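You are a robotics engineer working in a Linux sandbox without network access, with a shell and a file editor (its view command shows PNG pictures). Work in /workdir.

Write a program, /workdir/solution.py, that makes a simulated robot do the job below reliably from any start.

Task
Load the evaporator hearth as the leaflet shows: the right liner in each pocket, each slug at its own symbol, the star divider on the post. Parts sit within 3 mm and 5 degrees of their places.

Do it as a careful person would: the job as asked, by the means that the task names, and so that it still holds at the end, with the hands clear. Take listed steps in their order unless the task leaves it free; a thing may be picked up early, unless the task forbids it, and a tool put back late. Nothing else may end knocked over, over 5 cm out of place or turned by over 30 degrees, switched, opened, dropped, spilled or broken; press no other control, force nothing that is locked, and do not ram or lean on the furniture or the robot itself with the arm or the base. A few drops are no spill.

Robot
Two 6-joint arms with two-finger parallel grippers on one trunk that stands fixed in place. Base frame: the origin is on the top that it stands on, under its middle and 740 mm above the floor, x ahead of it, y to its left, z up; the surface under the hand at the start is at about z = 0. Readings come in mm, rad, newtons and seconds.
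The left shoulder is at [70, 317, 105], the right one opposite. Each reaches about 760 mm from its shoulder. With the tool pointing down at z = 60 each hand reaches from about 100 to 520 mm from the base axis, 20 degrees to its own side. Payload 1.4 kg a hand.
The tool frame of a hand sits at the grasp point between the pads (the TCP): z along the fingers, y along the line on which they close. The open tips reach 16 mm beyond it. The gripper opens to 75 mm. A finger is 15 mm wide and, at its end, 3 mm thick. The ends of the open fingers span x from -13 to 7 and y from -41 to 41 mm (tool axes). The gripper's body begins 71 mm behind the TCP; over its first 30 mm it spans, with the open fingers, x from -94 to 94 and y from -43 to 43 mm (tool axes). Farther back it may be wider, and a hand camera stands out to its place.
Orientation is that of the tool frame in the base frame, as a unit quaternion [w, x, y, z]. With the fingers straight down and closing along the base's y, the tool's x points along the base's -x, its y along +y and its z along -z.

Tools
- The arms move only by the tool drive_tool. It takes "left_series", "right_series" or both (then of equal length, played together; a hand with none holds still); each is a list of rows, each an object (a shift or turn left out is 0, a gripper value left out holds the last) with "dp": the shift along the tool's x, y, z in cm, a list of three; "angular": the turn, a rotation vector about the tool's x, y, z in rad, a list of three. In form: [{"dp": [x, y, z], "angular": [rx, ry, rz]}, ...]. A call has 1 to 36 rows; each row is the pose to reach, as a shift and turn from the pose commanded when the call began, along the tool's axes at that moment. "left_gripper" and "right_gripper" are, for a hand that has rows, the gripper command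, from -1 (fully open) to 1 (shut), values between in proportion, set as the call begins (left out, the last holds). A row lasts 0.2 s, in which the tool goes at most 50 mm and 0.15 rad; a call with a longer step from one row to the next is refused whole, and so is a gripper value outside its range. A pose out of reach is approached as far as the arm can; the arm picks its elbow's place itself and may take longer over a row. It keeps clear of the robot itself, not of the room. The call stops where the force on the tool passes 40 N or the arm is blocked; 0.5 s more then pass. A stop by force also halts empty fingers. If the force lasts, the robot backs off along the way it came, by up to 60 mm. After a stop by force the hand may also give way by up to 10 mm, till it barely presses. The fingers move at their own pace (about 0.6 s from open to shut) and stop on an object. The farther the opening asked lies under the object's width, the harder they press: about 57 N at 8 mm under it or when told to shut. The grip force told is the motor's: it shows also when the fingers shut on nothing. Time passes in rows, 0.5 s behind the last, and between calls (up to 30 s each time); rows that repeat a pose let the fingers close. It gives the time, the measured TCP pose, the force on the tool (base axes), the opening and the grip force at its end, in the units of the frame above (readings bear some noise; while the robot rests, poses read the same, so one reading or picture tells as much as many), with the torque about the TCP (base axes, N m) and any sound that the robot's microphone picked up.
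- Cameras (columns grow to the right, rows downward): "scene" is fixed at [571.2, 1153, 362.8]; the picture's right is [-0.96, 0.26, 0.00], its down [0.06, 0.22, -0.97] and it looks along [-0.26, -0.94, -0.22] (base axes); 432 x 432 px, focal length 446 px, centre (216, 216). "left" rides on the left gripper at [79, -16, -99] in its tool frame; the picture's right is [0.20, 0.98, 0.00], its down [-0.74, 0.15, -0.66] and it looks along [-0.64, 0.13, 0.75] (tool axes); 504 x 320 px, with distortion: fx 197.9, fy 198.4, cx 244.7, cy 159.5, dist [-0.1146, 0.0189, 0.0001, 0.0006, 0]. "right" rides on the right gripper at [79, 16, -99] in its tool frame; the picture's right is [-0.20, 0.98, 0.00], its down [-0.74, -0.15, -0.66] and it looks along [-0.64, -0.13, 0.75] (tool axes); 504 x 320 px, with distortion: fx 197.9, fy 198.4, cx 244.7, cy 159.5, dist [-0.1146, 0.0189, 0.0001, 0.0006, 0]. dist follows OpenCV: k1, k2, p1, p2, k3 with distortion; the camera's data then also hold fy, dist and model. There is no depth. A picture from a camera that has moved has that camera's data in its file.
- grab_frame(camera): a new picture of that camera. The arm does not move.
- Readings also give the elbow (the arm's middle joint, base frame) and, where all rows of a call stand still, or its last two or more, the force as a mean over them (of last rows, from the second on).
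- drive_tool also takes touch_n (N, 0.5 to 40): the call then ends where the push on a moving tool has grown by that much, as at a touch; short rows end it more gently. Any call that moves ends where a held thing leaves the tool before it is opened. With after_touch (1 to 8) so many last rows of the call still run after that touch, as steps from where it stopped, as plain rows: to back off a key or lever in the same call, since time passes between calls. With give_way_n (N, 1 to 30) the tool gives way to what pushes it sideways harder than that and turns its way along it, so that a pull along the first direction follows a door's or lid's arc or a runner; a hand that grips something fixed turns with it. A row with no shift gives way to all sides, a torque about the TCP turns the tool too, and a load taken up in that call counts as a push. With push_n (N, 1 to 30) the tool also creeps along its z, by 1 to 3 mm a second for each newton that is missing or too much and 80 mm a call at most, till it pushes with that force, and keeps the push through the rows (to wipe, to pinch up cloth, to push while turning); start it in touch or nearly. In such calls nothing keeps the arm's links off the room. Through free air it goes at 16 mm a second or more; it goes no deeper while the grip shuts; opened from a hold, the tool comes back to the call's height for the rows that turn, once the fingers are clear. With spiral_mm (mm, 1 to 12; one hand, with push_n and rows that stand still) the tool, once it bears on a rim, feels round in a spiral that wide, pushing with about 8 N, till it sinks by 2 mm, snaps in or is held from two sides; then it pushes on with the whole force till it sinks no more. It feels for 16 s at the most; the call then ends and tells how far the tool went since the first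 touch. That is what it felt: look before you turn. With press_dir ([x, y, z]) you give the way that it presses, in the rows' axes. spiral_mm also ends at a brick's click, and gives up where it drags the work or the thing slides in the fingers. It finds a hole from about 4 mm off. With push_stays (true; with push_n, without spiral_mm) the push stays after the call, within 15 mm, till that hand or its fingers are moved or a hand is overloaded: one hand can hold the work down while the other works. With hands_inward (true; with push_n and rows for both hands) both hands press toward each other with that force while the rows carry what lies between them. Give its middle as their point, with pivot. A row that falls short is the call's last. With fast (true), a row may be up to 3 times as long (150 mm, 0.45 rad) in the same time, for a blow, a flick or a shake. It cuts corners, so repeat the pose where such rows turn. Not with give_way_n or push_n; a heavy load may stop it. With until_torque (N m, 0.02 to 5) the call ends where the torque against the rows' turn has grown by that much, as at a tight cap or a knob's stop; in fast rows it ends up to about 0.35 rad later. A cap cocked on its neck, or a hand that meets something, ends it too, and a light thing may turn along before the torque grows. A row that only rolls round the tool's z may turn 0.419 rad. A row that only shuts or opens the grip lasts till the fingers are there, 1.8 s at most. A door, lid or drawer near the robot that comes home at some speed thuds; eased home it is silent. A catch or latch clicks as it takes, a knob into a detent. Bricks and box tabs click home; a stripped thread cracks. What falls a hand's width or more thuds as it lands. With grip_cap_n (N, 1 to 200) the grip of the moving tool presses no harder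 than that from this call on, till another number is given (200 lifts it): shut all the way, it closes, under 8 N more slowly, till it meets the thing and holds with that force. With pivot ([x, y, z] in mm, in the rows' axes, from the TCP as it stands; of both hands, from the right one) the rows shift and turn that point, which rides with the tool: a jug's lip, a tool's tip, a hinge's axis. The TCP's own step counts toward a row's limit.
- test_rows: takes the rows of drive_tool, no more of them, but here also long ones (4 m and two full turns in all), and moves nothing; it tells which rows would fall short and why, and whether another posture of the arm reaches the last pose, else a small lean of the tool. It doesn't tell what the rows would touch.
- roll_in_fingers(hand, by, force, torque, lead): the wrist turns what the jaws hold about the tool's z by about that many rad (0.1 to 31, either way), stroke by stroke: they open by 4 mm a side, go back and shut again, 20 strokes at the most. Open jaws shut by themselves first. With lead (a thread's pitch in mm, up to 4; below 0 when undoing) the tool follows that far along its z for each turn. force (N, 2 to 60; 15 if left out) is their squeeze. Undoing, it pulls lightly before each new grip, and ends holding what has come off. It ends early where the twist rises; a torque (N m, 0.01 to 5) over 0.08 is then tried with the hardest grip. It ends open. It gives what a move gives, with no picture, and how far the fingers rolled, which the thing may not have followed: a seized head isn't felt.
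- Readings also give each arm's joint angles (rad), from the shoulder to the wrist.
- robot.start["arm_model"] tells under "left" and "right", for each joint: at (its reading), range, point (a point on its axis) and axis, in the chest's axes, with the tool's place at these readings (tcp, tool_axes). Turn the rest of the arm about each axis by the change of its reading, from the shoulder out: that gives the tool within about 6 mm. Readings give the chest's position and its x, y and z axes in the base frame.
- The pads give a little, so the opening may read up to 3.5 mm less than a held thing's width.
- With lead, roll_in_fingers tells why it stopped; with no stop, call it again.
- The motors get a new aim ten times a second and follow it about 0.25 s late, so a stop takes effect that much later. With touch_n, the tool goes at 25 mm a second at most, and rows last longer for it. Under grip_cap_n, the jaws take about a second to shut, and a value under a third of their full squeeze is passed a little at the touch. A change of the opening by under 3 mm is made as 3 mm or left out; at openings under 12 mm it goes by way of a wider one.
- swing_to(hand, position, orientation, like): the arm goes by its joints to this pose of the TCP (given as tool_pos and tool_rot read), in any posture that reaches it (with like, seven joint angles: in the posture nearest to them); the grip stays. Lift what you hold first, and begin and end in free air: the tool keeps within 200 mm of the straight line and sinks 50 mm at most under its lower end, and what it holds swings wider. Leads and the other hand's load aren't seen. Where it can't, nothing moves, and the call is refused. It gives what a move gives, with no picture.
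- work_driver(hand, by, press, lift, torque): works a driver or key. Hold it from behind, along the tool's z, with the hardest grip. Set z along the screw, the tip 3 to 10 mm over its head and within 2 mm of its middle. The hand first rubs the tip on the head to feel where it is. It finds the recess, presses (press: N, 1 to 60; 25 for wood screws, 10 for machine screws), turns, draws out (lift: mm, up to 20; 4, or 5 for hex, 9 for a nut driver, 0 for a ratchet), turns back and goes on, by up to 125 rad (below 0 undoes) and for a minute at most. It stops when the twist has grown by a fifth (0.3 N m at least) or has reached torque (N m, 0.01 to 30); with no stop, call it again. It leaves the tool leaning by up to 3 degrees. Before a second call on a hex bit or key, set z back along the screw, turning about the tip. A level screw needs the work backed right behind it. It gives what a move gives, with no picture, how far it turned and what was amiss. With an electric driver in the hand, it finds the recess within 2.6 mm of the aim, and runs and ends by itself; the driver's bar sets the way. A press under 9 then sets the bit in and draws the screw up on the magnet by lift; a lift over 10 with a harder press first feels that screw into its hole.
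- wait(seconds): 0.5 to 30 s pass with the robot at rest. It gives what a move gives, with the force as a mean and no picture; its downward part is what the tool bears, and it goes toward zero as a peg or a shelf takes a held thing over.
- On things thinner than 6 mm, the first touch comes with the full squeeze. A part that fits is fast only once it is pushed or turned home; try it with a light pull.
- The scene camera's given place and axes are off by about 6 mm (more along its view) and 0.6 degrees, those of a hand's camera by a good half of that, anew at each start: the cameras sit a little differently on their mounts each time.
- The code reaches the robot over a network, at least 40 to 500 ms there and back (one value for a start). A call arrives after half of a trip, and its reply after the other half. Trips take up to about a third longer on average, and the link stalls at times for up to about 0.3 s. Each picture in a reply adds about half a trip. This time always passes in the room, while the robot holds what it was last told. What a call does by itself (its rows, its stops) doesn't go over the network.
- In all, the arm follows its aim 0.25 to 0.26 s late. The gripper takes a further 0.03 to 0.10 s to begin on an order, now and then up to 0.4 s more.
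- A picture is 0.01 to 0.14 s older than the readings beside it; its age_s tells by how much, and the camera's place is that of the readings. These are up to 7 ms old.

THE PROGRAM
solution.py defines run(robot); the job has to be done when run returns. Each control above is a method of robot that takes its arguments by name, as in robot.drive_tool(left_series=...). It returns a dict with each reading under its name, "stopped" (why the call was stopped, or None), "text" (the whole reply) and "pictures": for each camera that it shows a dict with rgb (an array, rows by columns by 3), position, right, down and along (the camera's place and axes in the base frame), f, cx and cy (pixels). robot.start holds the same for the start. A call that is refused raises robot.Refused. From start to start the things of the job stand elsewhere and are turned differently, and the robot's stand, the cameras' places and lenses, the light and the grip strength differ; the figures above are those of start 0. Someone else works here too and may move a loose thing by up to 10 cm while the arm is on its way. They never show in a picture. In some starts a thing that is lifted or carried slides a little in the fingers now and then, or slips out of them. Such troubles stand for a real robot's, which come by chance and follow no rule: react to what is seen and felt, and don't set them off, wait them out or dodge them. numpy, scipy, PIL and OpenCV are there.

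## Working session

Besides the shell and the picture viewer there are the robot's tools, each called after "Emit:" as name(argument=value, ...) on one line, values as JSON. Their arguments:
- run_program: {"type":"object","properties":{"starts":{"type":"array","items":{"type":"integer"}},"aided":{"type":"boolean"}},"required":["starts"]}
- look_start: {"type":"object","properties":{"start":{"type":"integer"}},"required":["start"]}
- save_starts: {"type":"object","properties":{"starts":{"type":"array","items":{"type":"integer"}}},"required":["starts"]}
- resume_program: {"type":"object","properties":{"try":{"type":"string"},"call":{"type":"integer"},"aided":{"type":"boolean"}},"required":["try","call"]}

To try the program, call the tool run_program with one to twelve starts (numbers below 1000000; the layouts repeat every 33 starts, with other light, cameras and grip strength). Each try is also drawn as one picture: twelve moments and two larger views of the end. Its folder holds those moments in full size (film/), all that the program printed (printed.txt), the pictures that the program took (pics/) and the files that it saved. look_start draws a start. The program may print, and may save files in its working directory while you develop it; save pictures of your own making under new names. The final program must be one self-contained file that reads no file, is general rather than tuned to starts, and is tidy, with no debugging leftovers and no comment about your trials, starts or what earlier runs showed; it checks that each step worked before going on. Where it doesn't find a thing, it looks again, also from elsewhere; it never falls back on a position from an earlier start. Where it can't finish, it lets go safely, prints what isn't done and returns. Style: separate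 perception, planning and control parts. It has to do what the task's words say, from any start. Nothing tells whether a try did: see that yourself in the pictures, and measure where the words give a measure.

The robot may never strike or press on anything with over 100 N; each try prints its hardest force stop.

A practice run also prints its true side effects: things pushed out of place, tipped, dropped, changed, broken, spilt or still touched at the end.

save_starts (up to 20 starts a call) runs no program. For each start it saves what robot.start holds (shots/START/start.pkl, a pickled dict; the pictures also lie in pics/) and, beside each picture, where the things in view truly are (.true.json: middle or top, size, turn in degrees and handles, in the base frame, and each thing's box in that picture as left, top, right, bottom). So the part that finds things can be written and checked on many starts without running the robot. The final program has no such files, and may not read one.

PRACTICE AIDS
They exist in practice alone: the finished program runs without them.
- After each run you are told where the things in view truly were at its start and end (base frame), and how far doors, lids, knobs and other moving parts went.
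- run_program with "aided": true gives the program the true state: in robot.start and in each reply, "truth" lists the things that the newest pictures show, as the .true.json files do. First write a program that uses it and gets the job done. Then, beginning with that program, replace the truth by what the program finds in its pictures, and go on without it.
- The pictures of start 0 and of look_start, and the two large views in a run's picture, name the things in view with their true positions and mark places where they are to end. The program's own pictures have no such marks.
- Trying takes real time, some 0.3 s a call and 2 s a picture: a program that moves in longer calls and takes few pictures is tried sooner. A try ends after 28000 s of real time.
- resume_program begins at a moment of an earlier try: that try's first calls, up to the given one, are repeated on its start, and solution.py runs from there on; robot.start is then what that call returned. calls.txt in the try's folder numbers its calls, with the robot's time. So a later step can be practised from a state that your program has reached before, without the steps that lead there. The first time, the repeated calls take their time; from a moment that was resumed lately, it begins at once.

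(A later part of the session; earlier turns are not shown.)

```bash
cd /workdir && cat src/0*.py src/1*.py
```

```text
"""Loads the evaporator hearth: six liners, six slugs and the star divider.

The arm's readings are only good to some millimetres and degrees, so every pick and every
placement is steered by the hand's camera, which sees fingers, part and target in one picture.
Lengths are in mm, angles in rad, poses are 4 x 4 matrices in the base frame.
"""

import contextlib
import functools
import itertools
from collections import defaultdict
from dataclasses import dataclass, field, replace

import cv2
import numpy as np
from scipy.spatial.transform import Rotation

# ======================================================================================
# The job and its things
# ======================================================================================

SYMBOLS = ("Au", "Ti", "Ge", "Al", "Cu", "SiO2")  # anticlockwise round the hearth
LINERS = ("graphite", "alumina", "molybdenum")
LEAFLET_STEPS = (  # (part, its place), in the leaflet's order
    ("graphite", "Al"), ("graphite", "Ti"), ("graphite", "SiO2"),
    ("alumina", "Ge"), ("molybdenum", "Cu"), ("molybdenum", "Au"),
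    ("Ge", "Ge"), ("Ti", "Ti"), ("Au", "Au"),
    ("Al", "Al"), ("Cu", "Cu"), ("SiO2", "SiO2"),
    ("divider", "post"),
)

HEARTH_RADIUS, HEARTH_TOP = 88.0, 56.0
POCKET_RING, POCKET_RADIUS, POCKET_FLOOR = 52.0, 18.5, 41.0
LABEL_INNER, LABEL_OUTER, LABEL_WIDTH = 74.5, 86.5, 24.0
POST_RADIUS, POST_TOP = 7.5, 72.0
TRAY_SIZES = {"liner": (230.0, 160.0), "slug": (200.0, 140.0)}
TRAY_FLOOR, TRAY_RIM = 4.0, 12.0
LINER_BORE = 15.6
BLADE_REACH, BLADE_HEIGHT, BLADE_THICKNESS = 70.0, 17.5, 2.8
HUB_RADIUS, KNOB_RADIUS = 13.0, 10.0
LEAFLET_WIDTH, LEAFLET_DEPTH, LEAFLET_HEIGHT, LEAFLET_LEAN = 420.0, 193.0, 265.0, 0.47


@dataclass(frozen=True)
class Shape:
    """A kind of part. Its frame sits at the middle of its foot."""

    name: str
    radius: float  # where it is gripped
    height: float
    profile: tuple  # (radius, height) from the foot up
    seat: float  # height of its foot in the loaded hearth
    mouth: float  # height that its foot has to clear on the way there
    bite: float  # how far the fingertips reach below its top
    steepest: float  # the most that the hand may lean to it when seating it


LINER = Shape("liner", 19.0, 23.0, ((14.0, 0.0), (19.0, 16.0), (19.0, 23.0)),
              seat=POCKET_FLOOR, mouth=HEARTH_TOP, bite=8.0, steepest=0.68)
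SLUG = Shape("slug", 15.0, 24.0, ((10.8, 0.0), (14.8, 16.0), (14.8, 23.0), (13.8, 24.0)),
             seat=POCKET_FLOOR + 4.0, mouth=POCKET_FLOOR + LINER.height, bite=8.0, steepest=0.58)
DIVIDER = Shape("star", 12.0, 46.0, ((HUB_RADIUS, 0.0), (12.0, 46.0)),
                seat=HEARTH_TOP, mouth=POST_TOP, bite=13.0, steepest=0.42)


def shape_of(kind):
    return LINER if kind in (*LINERS, "liner") else SLUG if kind in (*SYMBOLS, "slug") else DIVIDER


class Trouble(Exception):
    """A step did not work."""


# ======================================================================================
# Geometry
# ======================================================================================

UP = np.array([0.0, 0.0, 1.0])
SIXTH = np.pi / 3


def turn(vector):
    return cv2.Rodrigues(np.asarray(vector, float))[0]


def turn_z(angle):
    return turn(angle * UP)


def turn_vector(axes):
    return Rotation.from_matrix(axes).as_rotvec()


def frame(axes, origin):
    pose = np.eye(4)
    pose[:3, :3], pose[:3, 3] = axes, origin
    return pose


def standing(place, yaw=0.0, height=0.0):
    """The pose of an upright thing."""
    return frame(turn_z(yaw), [place[0], place[1], height])


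def shifted(pose, shift):
    return frame(pose[:3, :3], pose[:3, 3] + shift)


def inverse(pose):
    return frame(pose[:3, :3].T, -pose[:3, :3].T @ pose[:3, 3])


def carry(pose, points):
    return np.asarray(points) @ pose[:3, :3].T + pose[:3, 3]


def unit(vectors):
    return vectors / (np.linalg.norm(vectors, axis=-1, keepdims=True) + 1e-12)


def direction(angle):
    return np.stack([np.cos(angle), np.sin(angle)], -1)


def wrap(angle, period=2 * np.pi):
    return (angle + period / 2) % period - period / 2


def yaw_of(pose):
    return np.arctan2(pose[1, 0] - pose[0, 1], pose[0, 0] + pose[1, 1])


def tilt_of(pose):
    return np.arccos(np.clip(pose[2, 2], -1.0, 1.0))


def upright(pose):
    return tilt_of(pose) < 0.2


def apart(one, other):
    """The distance between two poses, seen from above."""
    return np.linalg.norm(one[:2, 3] - other[:2, 3])


def grid(reach, step, first=(1.0, 0.0, 0.0), second=(0.0, 1.0, 0.0)):
    """Shifts that fill a square spanned by two directions."""
    steps = np.arange(-round(reach / step), round(reach / step) + 1) * step
    return np.array(list(itertools.product(steps, steps))) @ np.array([first, second])


def best_of(scored):
    """Of tuples that begin with a score, the one with the highest."""
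    return max(scored, key=lambda entry: entry[0])


def pocket_place(symbol):
    """The middle of a pocket in the hearth's frame."""
    return POCKET_RING * direction(SYMBOLS.index(symbol) * SIXTH)


# ======================================================================================
# Perception: outlines and their fit to a picture
# ======================================================================================
# An outline has one row for each point on an edge: its place, the edge's direction (the thing
# lies to the left, seen from the camera) and the tint that the thing has more of than its ground.

ANY = np.zeros(3)
BRIGHT = np.full(3, 0.58)
BLUISH = np.array([-1.4, 0.0, 1.4])


def ring(radius, height, tint=ANY, centre=(0.0, 0.0), count=48):
    out = direction(np.arange(count) * 2 * np.pi / count)
    flat = np.zeros(count)
    return np.c_[centre + radius * out, flat + height, -out[:, 1], out[:, 0], flat, np.tile(tint, (count, 1))]


def stroke(start, end, count, tint=ANY):
    start, end = np.asarray(start, float), np.asarray(end, float)
    share = (np.arange(count)[:, None] + 1) / (count + 1)
    return np.c_[start + share * (end - start), np.tile(np.r_[unit(end - start), tint], (count, 1))]


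def moved(pose, outline):
    return np.c_[carry(pose, outline[:, :3]), outline[:, 3:6] @ pose[:3, :3].T, outline[:, 6:]]


def facing(outline, eye):
    """For level edges: the sine of the angle at which the wall under each point shows to the eye."""
    return np.sum(np.cross(outline[:, 3:6], UP) * unit(eye - outline[:, :3]), axis=1)


@dataclass
class Fit:
    motion: np.ndarray  # takes the outline to where the picture shows it
    quality: float  # share of the visible points that lie on a clear edge
    seen: float  # share of the points that are visible
    spread: np.ndarray  # standard deviations of shift and turn


class View:
    """A picture and the pose of the camera that took it."""

    def __init__(self, picture, pose, balance=1.0):
        self.pose = pose
        self.rgb = (np.asarray(picture["rgb"]) * balance / 255).astype(np.float32)
        self.focal = np.array([picture["f"], picture.get("fy", picture["f"])])
        self.middle = np.array([picture["cx"], picture["cy"]])
        self.distortion = np.array(picture.get("dist", np.zeros(5)), float)
        smooth = cv2.GaussianBlur(self.rgb, (0, 0), 0.6)
        self.slopes = [cv2.Scharr(smooth, -1, *order, scale=1 / 32) for order in ((1, 0), (0, 1))]
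        self.free = np.zeros(self.rgb.shape[:2], np.uint8)
        self.free[2:-2, 2:-2] = 1

    @property
    def eye(self):
        return self.pose[:3, 3]

    def pixels(self, points):
        local = (np.asarray(points) - self.eye) @ self.pose[:3, :3]
        depth = np.maximum(local[..., 2], 0.3 * np.linalg.norm(local, axis=-1))
        x, y = local[..., 0] / depth, local[..., 1] / depth
        k1, k2, p1, p2, _ = self.distortion
        r2 = x * x + y * y
        gain = 1 + k1 * r2 + k2 * r2 * r2
        bent = np.stack([x * gain + 2 * p1 * x * y + p2 * (r2 + 2 * x * x),
                         y * gain + p1 * (r2 + 2 * y * y) + 2 * p2 * x * y], -1)
        return bent * self.focal + self.middle

    @staticmethod
    def sample(image, pixels, mode=cv2.INTER_LINEAR):
        return cv2.remap(image, pixels.astype(np.float32), None, mode)

    def colours(self, points):
        """The colours at a table of points, and whether each is in sight."""
        pixels = self.pixels(points)
        return self.sample(self.rgb, pixels), self.sample(self.free, pixels, cv2.INTER_NEAREST) > 0

    def plan(self, pose, reach, step):
        """The picture redrawn on the x-y plane of a pose: colours, visibility and places."""
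        x, y = (np.arange(-r, r + step / 2, step) for r in np.broadcast_to(reach, 2))
        places = carry(pose, np.dstack([*np.meshgrid(x, y), np.zeros((len(y), len(x)))]))
        return (*self.colours(places), places)

    def hide(self, corners, margin=2):
        """Marks what lies behind a convex body as out of sight."""
        hull = cv2.convexHull(np.round(self.pixels(corners)).astype(np.int32))
        cv2.fillConvexPoly(self.free, hull, 0)
        cv2.polylines(self.free, [hull], True, 0, 2 * margin - 1)

    def trace(self, outline):
        """Where an outline's points show, and their outward normals in the picture."""
        at = self.pixels(outline[:, :3])
        along = unit(self.pixels(outline[:, :3] + 0.1 * outline[:, 3:6]) - at)
        return at, np.c_[-along[:, 1], along[:, 0]]

    def strength(self, pixels, normal, tint):
        """How steeply the colour changes across each edge, at several pixels for each."""
        slope = sum(self.sample(image, pixels, cv2.INTER_CUBIC) * normal[:, axis, None, None]
                    for axis, image in enumerate(self.slopes))
        signed = np.maximum(-np.einsum("nkc,nc->nk", slope, tint), 0.0)
        return np.where(tint.any(1)[:, None], signed, np.linalg.norm(slope, axis=2))

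    def search(self, outline, shifts):
        """The shift that lays an outline best on the picture's edges, and its score."""
        _, normal = self.trace(outline)
        pixels = self.pixels(outline[:, None, :3] + shifts)
        across = self.strength(pixels, normal, outline[:, 6:]) ** 2
        along = self.strength(pixels, normal[:, ::-1] * [1, -1], 0 * outline[:, 6:]) ** 2
        free = self.sample(self.free, pixels, cv2.INTER_NEAREST)
        score = (free * across / (across + 4 * along + 0.03 ** 2)).sum(0) / (free.sum(0) + 0.1 * len(outline))
        best = np.argmax(score - 0.002 * np.linalg.norm(shifts, axis=1))
        return shifts[best], score[best]

    def clarity(self, outline):
        """How well sharp edges, not soft shadows, run along an outline on all of its sides (0.8 at best)."""
        at, normal = self.trace(outline)
        pixels = at[:, None] + normal[:, None] * np.array([0, -0.6, 0.6, -2.5, 2.5])[:, None]
        on, beside = np.split(self.strength(pixels, normal, outline[:, 6:]), [3], axis=1)
        along = self.strength(at[:, None], normal[:, ::-1] * [1, -1], 0 * outline[:, 6:])[:, 0]
        sharp = np.maximum(on.max(1) - beside.min(1), 0) ** 2
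        score = sharp / (sharp + 8 * along ** 2 + 0.5 * beside.max(1) ** 2 + 0.012 ** 2)
        free = self.sample(self.free, at[:, None], cv2.INTER_NEAREST)[:, 0]
        sides = np.maximum(direction(np.arange(8) * np.pi / 4) @ normal.T - 0.75, 0) * free
        return np.mean(np.sqrt(sides @ score / (sides.sum(1) + 0.1))) ** 2

    def edges(self, at, normal, tint, reach):
        """For each point: how far off the nearest clear edge is, its weight, and whether it is in sight."""
        steps = np.arange(-reach - 0.5, reach + 0.51, 0.5)
        pixels = at[:, None] + normal[:, None] * steps[:, None]
        strength = self.strength(pixels, normal, tint)
        free = self.sample(self.free, pixels, cv2.INTER_NEAREST) > 0
        before, here, after = strength[:, :-2], strength[:, 1:-1], strength[:, 2:]
        peak = (here >= before) & (here > after) & (here > 0.01) & free[:, 1:-1]
        best = np.argmax(peak * here * np.exp(-(steps[1:-1] / reach) ** 2), axis=1)
        before, here, after, peak = (a[np.arange(len(at)), best] for a in (before, here, after, peak))
        offset = steps[best + 1] + peak * 0.25 * (after - before) / (np.abs(2 * here - before - after) + 1e-9)
        seen = free[:, len(steps) // 2]
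        return offset, seen * peak * here ** 2 / (here ** 2 + 0.03 ** 2), seen

    def fit(self, outline, pivot, spread, reaches=(3, 2, 1.5, 1.5), shift=(0.0, 0.0, 0.0)):
        """Moves an outline onto the edges, from a first shift on; spread says how freely, in the pivot's axes."""
        local = moved(inverse(pivot), outline)
        prior = np.diag(1 / np.square(spread))
        step = np.r_[shift, 0.0, 0.0, 0.0]
        for reach in reaches:
            pose = pivot @ frame(turn(step[3:]), step[:3])
            placed = moved(pose, local)
            at, normal = self.trace(placed)
            offset, weight, seen = self.edges(at, normal, local[:, 6:], reach)
            by_shift = np.stack([10 * np.sum((self.pixels(placed[:, :3] + 0.1 * axis) - at) * normal, axis=1)
                                 for axis in pose[:3, :3].T], axis=1)
            slope = np.c_[by_shift, np.cross(local[:, :3], by_shift)]
            change = np.zeros(6)
            for width in np.array([1.0, 0.7, 0.5, 0.4]) * reach:
                trust = weight / (1 + ((offset - slope @ change) / width) ** 2) ** 2 / (0.5 * reach) ** 2
                information = slope.T @ (trust[:, None] * slope) + prior
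                change = np.linalg.solve(information, slope.T @ (trust * offset) - prior @ step)
            step += change
        agreeing = weight * (np.abs(offset - slope @ change) < 1.0)
        return Fit(pivot @ frame(turn(step[3:]), step[:3]) @ inverse(pivot), agreeing.sum() / max(seen.sum(), 1),
                   seen.mean(), np.sqrt(np.diag(np.linalg.inv(information))))


# ======================================================================================
# Perception: the hand in its own camera
# ======================================================================================

FINGER_END = 14.1


def finger_corners(side, opening):
    """The corners of both fingers' silhouettes in the tool frame; side is 1 for the left hand, else -1."""
    end = [[-7.4, 0, FINGER_END], [5.6, 0, FINGER_END], [5.6, 2.7, FINGER_END], [5.6, 7.5, -12.6], [5.6, 23.2, -50.1]]
    near = np.array([[-49.9, 1.4, -45], *end, [5.6, 25.8, -61.9], [-40, 25.8, -61.9]])
    far = np.array([[-49.9, 0.0, -45], *end, [5.6, 23.0, -70.5], [-20, 23.0, -70.5]])
    return [(corners + [0, opening / 2, 0]) * [1, sign, 1] for corners, sign in ((near, -side), (far, side))]


def nominal_mount(side):
    axes = np.array([[0.2025, -0.7386, -0.643], [0.9793, 0.1527, 0.133], [0.0, -0.6566, 0.7543]])
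    mirrored = np.diag([1, side, 1]) @ axes @ np.diag([side, 1, 1])
    return frame(turn(turn_vector(mirrored)), [78.6, -16.1 * side, -99.5])


def find_mount(picture, side, opening):
    """The camera's true pose in the tool frame, from where it sees the fingers; None if it can't."""
    view = View(picture, nominal_mount(side))
    outline = np.vstack([stroke(*(start, end)[::sign], count, -BRIGHT)
                         for corners, sign in zip(finger_corners(side, opening), (side, -side))
                         for start, end, count in zip(corners, corners[1:], (14, 2, 2, 5, 12, 3, 5))])
    fit = view.fit(outline, view.pose, [2.5, 2.5, 5, 0.004, 0.004, 0.004], (18, 14, 10, 6, 4, 2, 1.5, 1, 1))
    return inverse(fit.motion) @ view.pose if fit.quality > 0.6 else None


def hide_hand(view, tool, side, opening):
    for corners in finger_corners(side, opening):
        view.hide(carry(tool, corners[:5]))
        view.hide(carry(tool, corners[[0, 4, 5, 6, 7]]))
    view.hide(carry(tool, list(itertools.product((-90, 6), (-60, 0, 60), (-66, -130)))))


def find_balance(pictures):
    """Gains that take the colour cast out of a camera's pictures of a mostly grey room."""
    colours = np.vstack([np.asarray(picture["rgb"])[::4, ::4].reshape(-1, 3) for picture in pictures]).astype(float)
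    colours = colours[(colours.min(1) > 70) & (colours.max(1) < 245)]
    return 1 / np.median(colours / colours.mean(1, keepdims=True), axis=0)


# ======================================================================================
# Perception: searching a level plane
# ======================================================================================

COARSE_TO_FINE = (8, 6, 4, 3, 2, 1.5, 1.5)  # pixels within which edges are sought, round by round
FULL_DOUBT = np.array([8.0, 0.06, 0.06])  # of the hand's height and lean, before any picture


def warmth(colours):
    """Above 0 for copper, below 0 for the blue of the trays."""
    return (colours[..., 0] - colours[..., 2]) / (colours.sum(-1) + 0.15)


class Chart:
    """A picture redrawn from above on a level plane, where flat outlines keep their shape."""

    def __init__(self, view, middle, height, reach, step):
        self.step = step
        self.colours, seen, self.places = view.plan(standing(middle, 0.0, height), reach, step)
        self.seen = cv2.erode(seen.astype(np.float32), np.ones((3, 3)))
        smooth = cv2.GaussianBlur(self.colours, (0, 0), 0.8)
        x, y = (cv2.Scharr(smooth, -1, *order, scale=1 / 32) for order in ((1, 0), (0, 1)))
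        weight = self.seen / ((x * x + y * y).sum(2) + 0.015 ** 2)
        self.grain = [(x * x - y * y).sum(2) * weight, 2 * (x * y).sum(2) * weight]

    def gather(self, image, offsets, weights=1.0):
        """For each place, the weighted sum of an image at offsets from it."""
        cells = np.round(offsets[:, :2] / self.step).astype(int)
        half = np.abs(cells).max()
        kernel = np.zeros((2 * half + 1, 2 * half + 1), np.float32)
        np.add.at(kernel, (half + cells[:, 1], half + cells[:, 0]), weights)
        return cv2.filter2D(image.astype(np.float32), -1, kernel, borderType=cv2.BORDER_CONSTANT)

    def visible(self, offsets):
        return 0.85 * self.gather(self.seen, offsets) + 0.15 * len(offsets)

    def cover(self, image, offsets):
        """For each place, the mean of an image over those offsets that are in sight."""
        return self.gather(image * self.seen, offsets) / self.visible(offsets)

    def match(self, outline):
        """For each place, how well the edges run along an outline laid there (1 at best)."""
        x, y = outline[:, 3], outline[:, 4]
        total = self.gather(self.grain[0], outline, y * y - x * x) + self.gather(self.grain[1], outline, -2 * x * y)
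        return total / self.visible(outline)

    def best(self, outline, yaws, bonus=0.0):
        """The score and the upright pose at which an outline matches best."""
        scores = np.array([self.match(moved(standing((0, 0), yaw), outline)) + bonus for yaw in yaws])
        index, row, column = np.unravel_index(scores.argmax(), scores.shape)
        return scores.max(), standing(self.places[row, column], yaws[index])


def disc(radius, step):
    offsets = grid(radius, step)
    return offsets[np.linalg.norm(offsets, axis=1) <= radius]


def unhidden(outline, eye, drums):
    """The points of an outline that no upright drum (x, y, radius, top) hides from the eye."""
    for x, y, radius, top in drums:
        start, height = outline[:, :2] - (x, y), outline[:, 2]
        way = (eye[:2] - outline[:, :2]) * ((top - height) / (eye[2] - height))[:, None]
        share = np.clip(-np.sum(start * way, axis=1) / (np.sum(way * way, axis=1) + 1e-9), 0, 1)
        outline = outline[(height > top - 0.5) | (np.linalg.norm(start + share[:, None] * way, axis=1) > radius + 1.5)]
    return outline


def level(arm, view, pose, outline, slack):
    """Fits the outline of a thing that stands on the bench and learns the hand's height and lean from it.

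    The thing is sought within slack of its pose. Returns its new pose, or None if it isn't there.
    """
    thought = view.pose @ inverse(arm.mount)
    tool = thought[:3, 3]

    def attempt(lift, reach, doubt):
        shift, _ = view.search(moved(shifted(pose, lift * UP), outline), grid(reach, max(1.0, reach / 12)))
        start = shifted(pose, shift)
        fit = view.fit(moved(start, outline), frame(np.eye(3), tool), [15, 15, *doubt, 0.06],
                       COARSE_TO_FINE[0 if reach > 20 else 1 if reach > 10 else 3:], lift * UP)
        return fit, fit.motion @ start

    def best_attempt(reach, doubt):
        lifts = [lift for lift in (0, -5, 5, -10, 10, -15, 15) if abs(lift) < 2.5 * doubt[0]]
        return max((attempt(lift, reach, doubt) for lift in lifts), key=lambda pair: pair[0].quality)

    fit, found = best_attempt(slack, arm.doubt)
    if fit.quality < 0.65:
        afresh = best_attempt(slack + 12, FULL_DOUBT)
        if afresh[0].quality > max(fit.quality + 0.08, 0.5):
            fit, found = afresh
    level.fit = fit
    if fit.quality < 0.42 or fit.seen < 0.2:
        return None
    righting = turn(np.cross(found[:3, 2], UP))
    mend = frame(righting, tool - righting @ tool)
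    mend[2, 3] -= (mend @ found)[2, 3]
    arm.believe(thought, mend @ thought, fit.spread[2:5])
    view.pose = mend @ view.pose
    return mend @ found
```

```bash
cd /workdir && cat src/2*.py
```

```text
# ======================================================================================
# Perception: the hearth
# ======================================================================================


def hearth_outline(loaded=(), eye=None):
    """The hearth's edges in its own frame, less those that what is loaded hides from the eye."""
    rim = ring(HEARTH_RADIUS, HEARTH_TOP, count=120)
    pieces = [rim[np.abs(wrap(np.arctan2(rim[:, 1], rim[:, 0]), SIXTH)) > 0.18]]
    drums = [(0.0, 0.0, POST_RADIUS, POST_TOP)]
    half = LABEL_WIDTH / 2
    corners = np.c_[[[LABEL_OUTER, half], [LABEL_INNER, half], [LABEL_INNER, -half], [LABEL_OUTER, -half]], [HEARTH_TOP] * 4]
    label = np.vstack([stroke(start, end, count, BLUISH) for start, end, count in zip(corners, corners[1:], (3, 6, 3))])
    for index, symbol in enumerate(SYMBOLS):
        place = pocket_place(symbol)
        shapes = [shape_of(kind) for kind, pocket in loaded if pocket == symbol]
        drums += [(*place, shape.radius, shape.seat + shape.height) for shape in shapes]
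        pieces.append(moved(standing((0, 0), index * SIXTH), label))
        pieces.append(ring(LINER.radius, LINER.seat + LINER.height, ANY, place, 16) if shapes
                      else ring(POCKET_RADIUS, HEARTH_TOP, -BRIGHT, place, 28))
    return np.vstack(pieces) if eye is None else unhidden(np.vstack(pieces), eye, drums)


def spot_hearth(view, middle, reach):
    """The score and the rough pose of the best copper disc with six pockets in a picture."""
    chart = Chart(view, middle, HEARTH_TOP, reach, 4.0)
    copper = chart.cover(np.clip(warmth(chart.colours) / 0.05 - 1, 0, 1), disc(70, 4.0))
    return chart.best(hearth_outline(), np.arange(8) * SIXTH / 8, copper - 1)


def fix_hearth(arm, view, hearth, loaded, slack):
    return level(arm, view, hearth, hearth_outline(loaded, carry(inverse(hearth), view.eye)), slack)


TEXT_WIDTHS = {"Au": 1.82, "Ti": 1.13, "Ge": 1.8, "Al": 1.3, "Cu": 1.8, "SiO2": 2.92}  # in heights of a capital
TEXT_STEP = 0.5


def lettering(symbol, box, shape):
    """A symbol in light on dark, as large as fits a box, in the middle of a patch whose rows run upward."""
    canvas = cv2.putText(np.zeros((120, 320), np.uint8), symbol, (15, 95), cv2.FONT_HERSHEY_SIMPLEX, 3, 255, 12)
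    left, top, width, height = cv2.boundingRect(canvas)
    size = np.array([TEXT_WIDTHS[symbol], 1.0])
    across, up = size * np.min(box / size) / TEXT_STEP / (width, height)
    mapping = np.array([[across, 0, (shape[1] - 1) / 2 - across * (left + width / 2)],
                        [0, -up, (shape[0] - 1) / 2 + up * (top + height / 2)]])
    return cv2.warpAffine(cv2.GaussianBlur(canvas.astype(np.float32), (0, 0), 5), mapping, shape[::-1])


def read_labels(view, hearth):
    """The hearth's pose, turned so that its pockets bear the right symbols; None if the labels are unclear."""
    likeness = np.zeros((6, 6))
    for slot in range(6):
        label = hearth @ standing((LABEL_INNER + LABEL_OUTER) / 2 * direction(slot * SIXTH), slot * SIXTH + np.pi / 2, HEARTH_TOP)
        colours, seen, _ = view.plan(label, (11.5, 5.5), TEXT_STEP)
        if seen.all():
            ink = 1 - colours[..., 0]
            for index, symbol in enumerate(SYMBOLS):
                sign = lettering(symbol, (20.5, 9.5), (ink.shape[0] - 4, ink.shape[1] - 4))
                likeness[slot, index] = max(cv2.matchTemplate(ink, np.rot90(sign, k).copy(), cv2.TM_CCOEFF_NORMED).max()
                                            for k in (0, 2))
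    scores = np.array([np.trace(np.roll(likeness, -first, axis=0)) for first in range(6)])
    read_labels.scores = scores
    if np.diff(np.sort(scores))[-1] < 0.5:
        return None
    return hearth @ standing((0, 0), scores.argmax() * SIXTH)


# ======================================================================================
# Perception: the trays and the leaflet's stand
# ======================================================================================


def tray_outline(name, eye=None):
    """A tray's silhouette in its own frame: its rim, or its foot where the wall shows to the eye."""
    corners = np.c_[np.array([[1, 1], [-1, 1], [-1, -1], [1, -1], [1, 1]]) * TRAY_SIZES[name] / 2, [TRAY_RIM] * 5]
    outline = np.vstack([stroke(start, end, 36, BLUISH)[2:-2] for start, end in zip(corners, corners[1:])])
    if eye is not None:
        outline[facing(outline, eye) > 0, 2] = 0.0
    return outline


def spot_tray(view, name, middle, reach, others=()):
    """The score and the rough pose of the best blue rectangle of a tray's size, away from the other trays."""
    chart = Chart(view, middle, TRAY_RIM, reach, 4.0)
    blue = np.clip(-warmth(chart.colours) / 0.04 - 1, 0, 1)
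    bonus = np.minimum(2 * chart.cover(blue, disc(64, 4.0)), 1) - chart.cover(blue, ring(160, 0)) - 1
    for other in others:
        bonus -= np.linalg.norm(chart.places - other[:3, 3], axis=2) < 140
    return chart.best(tray_outline(name), np.arange(45) * np.pi / 45, bonus)


def fix_tray(arm, view, name, tray, drums, slack):
    outline = unhidden(moved(tray, tray_outline(name, carry(inverse(tray), view.eye))), view.eye, drums)
    return level(arm, view, tray, moved(inverse(tray), outline), slack)


def leaflet_pattern():
    """Points on and before the leaflet in its frame, with how warm and how bright each of them is."""
    panels = [(x, y, 1.0 if (x, y) in ((-153, 208), (51, 78), (153, 78)) else 0.4)
              for x in (-153, -51, 51, 153) for y in (78, 208)]
    marks = [(x + dx, y + dy, depth, 1 - 0.5 * depth) for x, y, depth in panels
             for dx, dy in 22 * direction(np.arange(6) * SIXTH)]
    marks += [(x, y, 0, 1) for x in (-202, -102, 0, 102, 205) for y in (45, 80, 115, 175, 210)]
    marks += [(x, y, 0, 1) for x in np.linspace(-200, 200, 13) for y in (8, 148)]
    x, y, warm, bright = np.array(marks).T
    sheet = np.c_[x, y * np.sin(LEAFLET_LEAN) - LEAFLET_DEPTH / 2, y * np.cos(LEAFLET_LEAN), warm, bright]
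    bench = [(x, -LEAFLET_DEPTH / 2 - 12, 0, 0, 0.5) for x in np.linspace(-200, 200, 13)]
    bench += [(x, -LEAFLET_DEPTH / 2 + y, 0, 0, 0.5) for x in (-225, 225) for y in (0, 20, 40)]
    return np.vstack([sheet, bench])


def find_leaflet(views, hearth):
    """The pose of the leaflet's stand, which faces the hearth; None if it isn't seen."""
    pattern = leaflet_pattern()
    images = []
    for view in views:
        view.hide(moved(hearth, ring(HEARTH_RADIUS + 5, HEARTH_TOP))[:, :3])
        smooth = cv2.GaussianBlur(view.rgb, (0, 0), 2.5)
        images.append(np.dstack([warmth(smooth), smooth.mean(2), view.free]).astype(np.float32))

    def likeness(stands):
        cos, sin = direction(stands[:, 2]).T[:, :, None]
        x, y, z = pattern[:, :3].T
        points = np.stack([stands[:, :1] + cos * x - sin * y, stands[:, 1:2] + sin * x + cos * y, z + 0 * cos], -1)
        total = np.zeros(len(stands))
        for view, image in zip(views, images):
            found = view.sample(image, view.pixels(points), cv2.INTER_NEAREST)
            seen = found[..., 2:]
            a, b = (seen * (v - (v * seen).sum(1, keepdims=True) / (seen.sum(1, keepdims=True) + 1e-6))
                    for v in (found[..., :2], pattern[None, :, 3:]))
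            agreement = (a * b).sum(1) / np.sqrt(((a * a).sum(1) + 0.03) * ((b * b).sum(1) + 0.5))
            total += agreement.mean(1) * seen.mean((1, 2))
        return total

    stands = np.array([[*(hearth[:2, 3] + distance * direction(bearing)), bearing - np.pi / 2 + skew]
                       for bearing in np.arange(0, 2 * np.pi, 0.07) for distance in range(180, 420, 20)
                       for skew in np.arange(-0.6, 0.61, 0.12)])
    nudges = np.array(list(itertools.product(np.linspace(-1, 1, 7), repeat=3))) * [20, 20, 0.1]
    for kept, scale in ((5, 1.0), (1, 0.4)):
        stands = (stands[np.argsort(-likeness(stands))[:kept], None] + scale * nudges).reshape(-1, 3)
    scores = likeness(stands)
    find_leaflet.score = scores.max()
    return standing(stands[scores.argmax()], stands[scores.argmax(), 2]) if scores.max() > 0.6 else None


def hide_leaflet(view, leaflet):
    if leaflet is not None:
        section = [(-LEAFLET_DEPTH / 2 - 15, 0), (LEAFLET_DEPTH / 2, 0), (25, LEAFLET_HEIGHT + 20)]
        view.hide(carry(leaflet, [(side * (LEAFLET_WIDTH / 2 + 10), y, z) for side in np.linspace(-1, 1, 9) for y, z in section]))


# ======================================================================================
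# Perception: liners, slugs and the divider
# ======================================================================================

LYING = 1.35  # the tilt of a liner or slug that lies on its side


@functools.cache
def body_of(shape):
    return np.vstack([ring(*section)[:, :3] for section in shape.profile])


def middle_of(shape, pose):
    return carry(pose, shape.height / 2 * UP)


def tipped(shape, middle, tilt, heading):
    """The pose of a part whose top leans toward a heading."""
    axes = turn_z(heading) @ turn([0.0, tilt, 0.0])
    return frame(axes, middle - shape.height / 2 * axes[:, 2])


def grounded(shape, pose, floor):
    """A part's pose, raised or lowered till it touches a level floor."""
    return shifted(pose, (floor - carry(pose, body_of(shape))[:, 2].min()) * UP)


def silhouette(shape, eye):
    points = body_of(shape)
    sight = unit(shape.height / 2 * UP - eye)
    flat = (points - eye) @ np.linalg.svd(sight[None])[2][1:].T / ((points - eye) @ sight)[:, None]
    hull = points[cv2.convexHull(flat.astype(np.float32), returnPoints=False)[:, 0]]
    sides = np.roll(hull, -1, 0) - hull
    counts = np.maximum(np.linalg.norm(sides, axis=1) // 3, 1).astype(int)
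    index, share = np.repeat(np.arange(len(hull)), counts), np.concatenate([np.arange(1, n + 1) / (n + 1) for n in counts])
    return np.c_[hull[index] + share[:, None] * sides[index], unit(sides[index]), np.zeros((len(index), 3))]


def cup_outline(shape, eye):
    """A liner's or a slug's edges in its own frame."""
    pieces = [silhouette(shape, eye)]
    elevation = unit(eye - shape.height / 2 * UP)[2]
    if abs(elevation) > 0.25:
        end = ring(*shape.profile[2 if elevation > 0 else 0])
        pieces.append(end[facing(end, eye) > 0])
    if elevation > 0.4 and shape is LINER:
        pieces.append(ring(LINER_BORE, shape.height))
    return np.vstack(pieces)


def part_outline(shape, pose, eye):
    eye = carry(inverse(pose), eye)
    return moved(pose, divider_outline(eye) if shape is DIVIDER else cup_outline(shape, eye))


def cup_likeness(view, shape, pose, brim=-np.inf):
    """How clearly a liner or slug shows above a height. Its end face counts most, as a polished wall hardly shows."""
    outline = part_outline(shape, pose, view.eye)
    whole = view.clarity(outline[outline[:, 2] > brim])
    elevation = unit(view.eye - middle_of(shape, pose)) @ pose[:3, 2]
    face = view.clarity(moved(pose, ring(*shape.profile[2 if elevation > 0 else 0])))
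    return max(whole, (whole + face) / 2) if abs(elevation) > 0.4 else whole


def fix_cup(view, shape, pose, slack):
    """The likeness and the pose of a liner or slug that rests near a given pose."""
    for reach in (slack, 0.0):
        outline = part_outline(shape, pose, view.eye)
        pose = shifted(pose, view.search(outline, grid(reach, 1.0))[0])
    spin = 1e-5 + 0.2 * np.sin(tilt_of(pose))
    pose = view.fit(outline, frame(np.eye(3), middle_of(shape, pose)), [3, 3, 1e-3, 1e-5, 1e-5, spin], (2, 1.5, 1.5)).motion @ pose
    return cup_likeness(view, shape, pose), pose


def fix_fallen(view, shape, place, floor):
    """The likeness and the pose of a liner or slug that lies on its side or on its top near a place."""
    poses = [grounded(shape, tipped(shape, place, LYING, heading), floor) for heading in np.arange(18) * np.pi / 9]
    rough = [(*view.search(part_outline(shape, pose, view.eye), grid(14, 2.0)), pose) for pose in poses]
    fits = [fix_cup(view, shape, shifted(pose, shift), 2.0) for shift, _, pose in sorted(rough, key=lambda found: -found[1])[:4]]
    fits.append(fix_cup(view, shape, grounded(shape, tipped(shape, place, np.pi, 0.0), floor), 14.0))
    likeness, pose = best_of(fits)
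    return likeness - 0.05, pose


def spot_cups(view, shape, middle, reach, floor_at, fallen):
    """The poses of the liners or slugs that stand round a place, and of the fallen ones if asked; the clearest first."""
    chart = Chart(view, middle, floor_at(middle) + shape.height, reach + 25, 1.5)
    scores = chart.match(ring(shape.radius, 0.0, count=96)) * (np.linalg.norm(chart.places[..., :2] - middle, axis=2) < reach)
    peaks = (scores == cv2.dilate(scores, np.ones((15, 15)))) & (scores > 0.33)
    fits = []
    for place in chart.places[peaks][np.argsort(-scores[peaks])[:24]]:
        fits.append(fix_cup(view, shape, standing(place, 0.0, floor_at(place)), 8.0))
        if fallen and all(likeness < 0.6 or apart(pose, standing(place)) > 1.8 * shape.radius for likeness, pose in fits):
            fits.append(fix_fallen(view, shape, place + 10 * unit(place - view.eye), floor_at(place)))
    found = []
    for likeness, pose in sorted(fits, key=lambda fit: -fit[0]):
        distances = [np.linalg.norm(middle_of(shape, pose) - middle_of(shape, other)) for other in found]
        if likeness > (0.35 if upright(pose) else 0.26) and min(distances, default=np.inf) > 1.7 * shape.radius:
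            found.append(pose)
    return found


def stamp_likeness(view, top, symbol):
    """How much the dark print on a slug's top looks like a symbol, whichever way it is turned."""
    best = -1.0
    for yaw in np.arange(36) * np.pi / 18:
        colours, _, places = view.plan(top @ standing((0, 0), yaw), (11.0, 7.5), TEXT_STEP)
        ink = 1 - colours.mean(2)
        ink[np.linalg.norm(places - top[:3, 3], axis=2) > 11] = np.percentile(ink, 25)
        sign = lettering(symbol, (18.5, 11.5), (ink.shape[0] - 6, ink.shape[1] - 6))
        best = max(best, cv2.matchTemplate(ink, sign, cv2.TM_CCOEFF_NORMED).max())
    return best


def kind_of(view, shape, pose):
    """Which liner or slug stands at a pose; None if it is none of them or not in full sight."""
    top = pose @ standing((0, 0), 0.0, shape.height)
    radii = (17.3, 11.5) if shape is LINER else (11.5, 4.0)
    (outer, inner), seen = view.colours(np.array([carry(top, ring(radius, 0.0)[:, :3]) for radius in radii]))
    if seen.mean(1).min() < 0.4 or tilt_of(pose) > 1:
        return None
    face, inner = np.median(outer[seen[0]], axis=0), inner[seen[1]]
    if shape is LINER:
        if warmth(face) > 0.25:
            return None
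        if face.mean() < 0.42:
            return "graphite"
        return "alumina" if np.median(warmth(inner)) > warmth(face) + 0.012 else "molybdenum"
    if warmth(face) > 0.08:
        return "Au" if face[1] - face[2] > 0.58 * (face[0] - face[2]) else "Cu"
    if seen.mean() < 0.95:
        return None
    if np.percentile(inner.mean(1), 85) > 1.25 * face.mean():
        return "Ge" if face.mean() < 0.22 else "Ti"
    if face.mean() < 0.3:
        return None
    return "Al" if stamp_likeness(view, top, "Al") > stamp_likeness(view, top, "SiO2") + 0.12 else "SiO2"


def blade_tops():
    half = BLADE_THICKNESS / 2
    corners = np.c_[[[HUB_RADIUS + 3, -half], [BLADE_REACH, -half], [BLADE_REACH, half], [HUB_RADIUS + 3, half]], [BLADE_HEIGHT] * 4]
    top = np.vstack([stroke(start, end, count, BRIGHT) for start, end, count in zip(corners, corners[1:], (12, 3, 12))])
    return np.vstack([moved(standing((0, 0), index * SIXTH), top) for index in range(6)])


def divider_outline(eye):
    """The divider's edges in its own frame: the bright tops of blades and knob, and the blades' dark ends."""
    pieces = [blade_tops(), ring(KNOB_RADIUS, DIVIDER.height, BRIGHT, count=24)]
    for x, y in direction(np.arange(6) * SIXTH):
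        side = np.dot(unit(eye[:2] - BLADE_REACH * np.array([x, y])), (-y, x))
        ends = [(BLADE_REACH * x, BLADE_REACH * y, z) for z in (0.0, BLADE_HEIGHT)]
        if abs(side) > 0.4:
            pieces.append(stroke(*ends[::-int(np.sign(side))], 5, -BRIGHT))
    return unhidden(np.vstack(pieces), eye, [(0.0, 0.0, DIVIDER.radius, DIVIDER.height)])


def spot_divider(view, middle, reach, floor, away=()):
    """The score and the pose of the best six-pointed star in a picture, away from some places (x, y, radius)."""
    chart = Chart(view, middle, floor + BLADE_HEIGHT, reach, 2.5)
    bonus = -sum(np.linalg.norm(chart.places[..., :2] - (x, y), axis=2) < radius for x, y, radius in away)
    score, rough = chart.best(blade_tops(), np.arange(15) * SIXTH / 15, bonus)
    rough = shifted(rough, floor * UP)
    outline = divider_outline(carry(inverse(rough), view.eye))
    sight = np.r_[unit(rough[:2, 3] - view.eye[:2]), 0.0]
    shifts = grid(24, 2.0, sight, 0.3 * np.cross(UP, sight))
    turned = [rough @ standing((0, 0), yaw) for yaw in np.linspace(-0.07, 0.07, 5)]
    (shift, _), pose = max(((view.search(moved(pose, outline), shifts), pose) for pose in turned), key=lambda found: found[0][1])
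    return score, shifted(pose, shift)


def fix_divider(arm, view, pose, slack):
    """The exact pose of the divider within slack of a given pose; None if it isn't there."""
    floor = pose[2, 3]
    if slack > 10:
        rough = spot_divider(view, pose[:2, 3], slack, floor)[1]
        pose = rough @ standing((0, 0), SIXTH * np.round(yaw_of(inverse(rough) @ pose) / SIXTH))
    outline = moved(standing((0, 0), 0.0, floor), divider_outline(carry(inverse(pose), view.eye)))
    pose = level(arm, view, shifted(pose, -floor * UP), outline, min(slack, 12.0))
    return None if pose is None else shifted(pose, floor * UP)


def fix_held(view, shape, tool, pose):
    """The pose of a part between the fingers, where it may have slid or swung; None if it isn't seen."""
    def pivot(pose):
        return frame(tool[:3, :3], carry(pose, (shape.height - shape.bite / 2) * UP))

    def match(swing, slides):
        swung = pivot(gripped) @ frame(turn([0, swing, 0]), 0) @ inverse(pivot(gripped)) @ gripped
        shift, score = view.search(part_outline(shape, swung, view.eye), np.outer(slides, UP))
        return score - 0.15 * abs(swing), shifted(swung, shift)

    gripped = pose
    score, _ = match(0.0, [-0.5, 0.0, 0.5])
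    fix_held.s = [score]
    for margin, swings in ((0.04, [0.0]), (0.1, np.arange(-0.48, 0.49, 0.06))):
        other = best_of(match(swing, np.arange(-9, 5, 0.25)) for swing in swings)
        fix_held.s.append(other[0])
        if other[0] > score + margin:
            score, pose = other
    if shape is DIVIDER:
        pose = view.fit(part_outline(shape, pose, view.eye), pivot(pose), [1, 1, 1, 0.02, 0.04, 0.03]).motion @ pose
    return pose if score > 0.25 else None


def seating(view, kind, seat):
    """How well a part shows at exactly the pose of its seat (0.9 at best)."""
    shape = shape_of(kind)
    outline = moved(seat, ring(15.2, 23.0)) if shape is SLUG else part_outline(shape, seat, view.eye)
    outline = outline[outline[:, 2] > (HEARTH_TOP + 2 if shape is LINER else SLUG.mouth)]
    if shape is LINER:
        mouth = ring(POCKET_RADIUS, HEARTH_TOP, centre=seat[:2, 3])
        outline = np.vstack([outline, mouth[facing(mouth, view.eye) > 0]])
    fit = view.fit(outline, seat, [0.2, 0.2, 0.01, 1e-5, 1e-5, 0.01], (3, 2, 1.5, 1.5))
    score = (fit.quality + view.search(moved(fit.motion, outline), grid(1.0, 0.5))[1]) / 2
    return score / 2 if shape is SLUG and kind_of(view, shape, seat) != kind else score


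def find_astray(views, kind, seats):
    """From several views in the hearth's frame: the pose of a liner or slug in one of some seats, cocked or on top."""
    shape = shape_of(kind)
    poses = [*seats, *spot_cups(views[-1], shape, np.zeros(2), HEARTH_RADIUS, lambda _: shape.mouth, True)]
    for seat, tilt, heading in itertools.product(seats, (0.35, 0.52, 0.65), np.arange(20) * np.pi / 10):
        poses.append(tipped(shape, middle_of(shape, seat) + (12 if shape is LINER else 18) * tilt * UP, tilt, heading))
    fits = [(np.mean([cup_likeness(view, shape, pose, shape.mouth) for view in views]), pose) for pose in poses]
    for likeness, pose in sorted(fits, key=lambda fit: -fit[0])[:60]:
        if likeness > 0.25 and (tilt_of(pose) > 1 or any(kind_of(view, shape, pose) == kind for view in views)):
            P("    astray", round(likeness, 2), middle_of(shape, pose), round(tilt_of(pose), 2))
            return pose
    return None


def hide_part(view, shape, pose):
    view.hide(carry(pose, body_of(shape)), 3)
    if shape is DIVIDER:
        blade = list(itertools.product((0, BLADE_REACH), (-1.5, 1.5), (0, BLADE_HEIGHT)))
        for index in range(6):
            view.hide(carry(pose @ standing((0, 0), index * SIXTH), blade), 3)
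```

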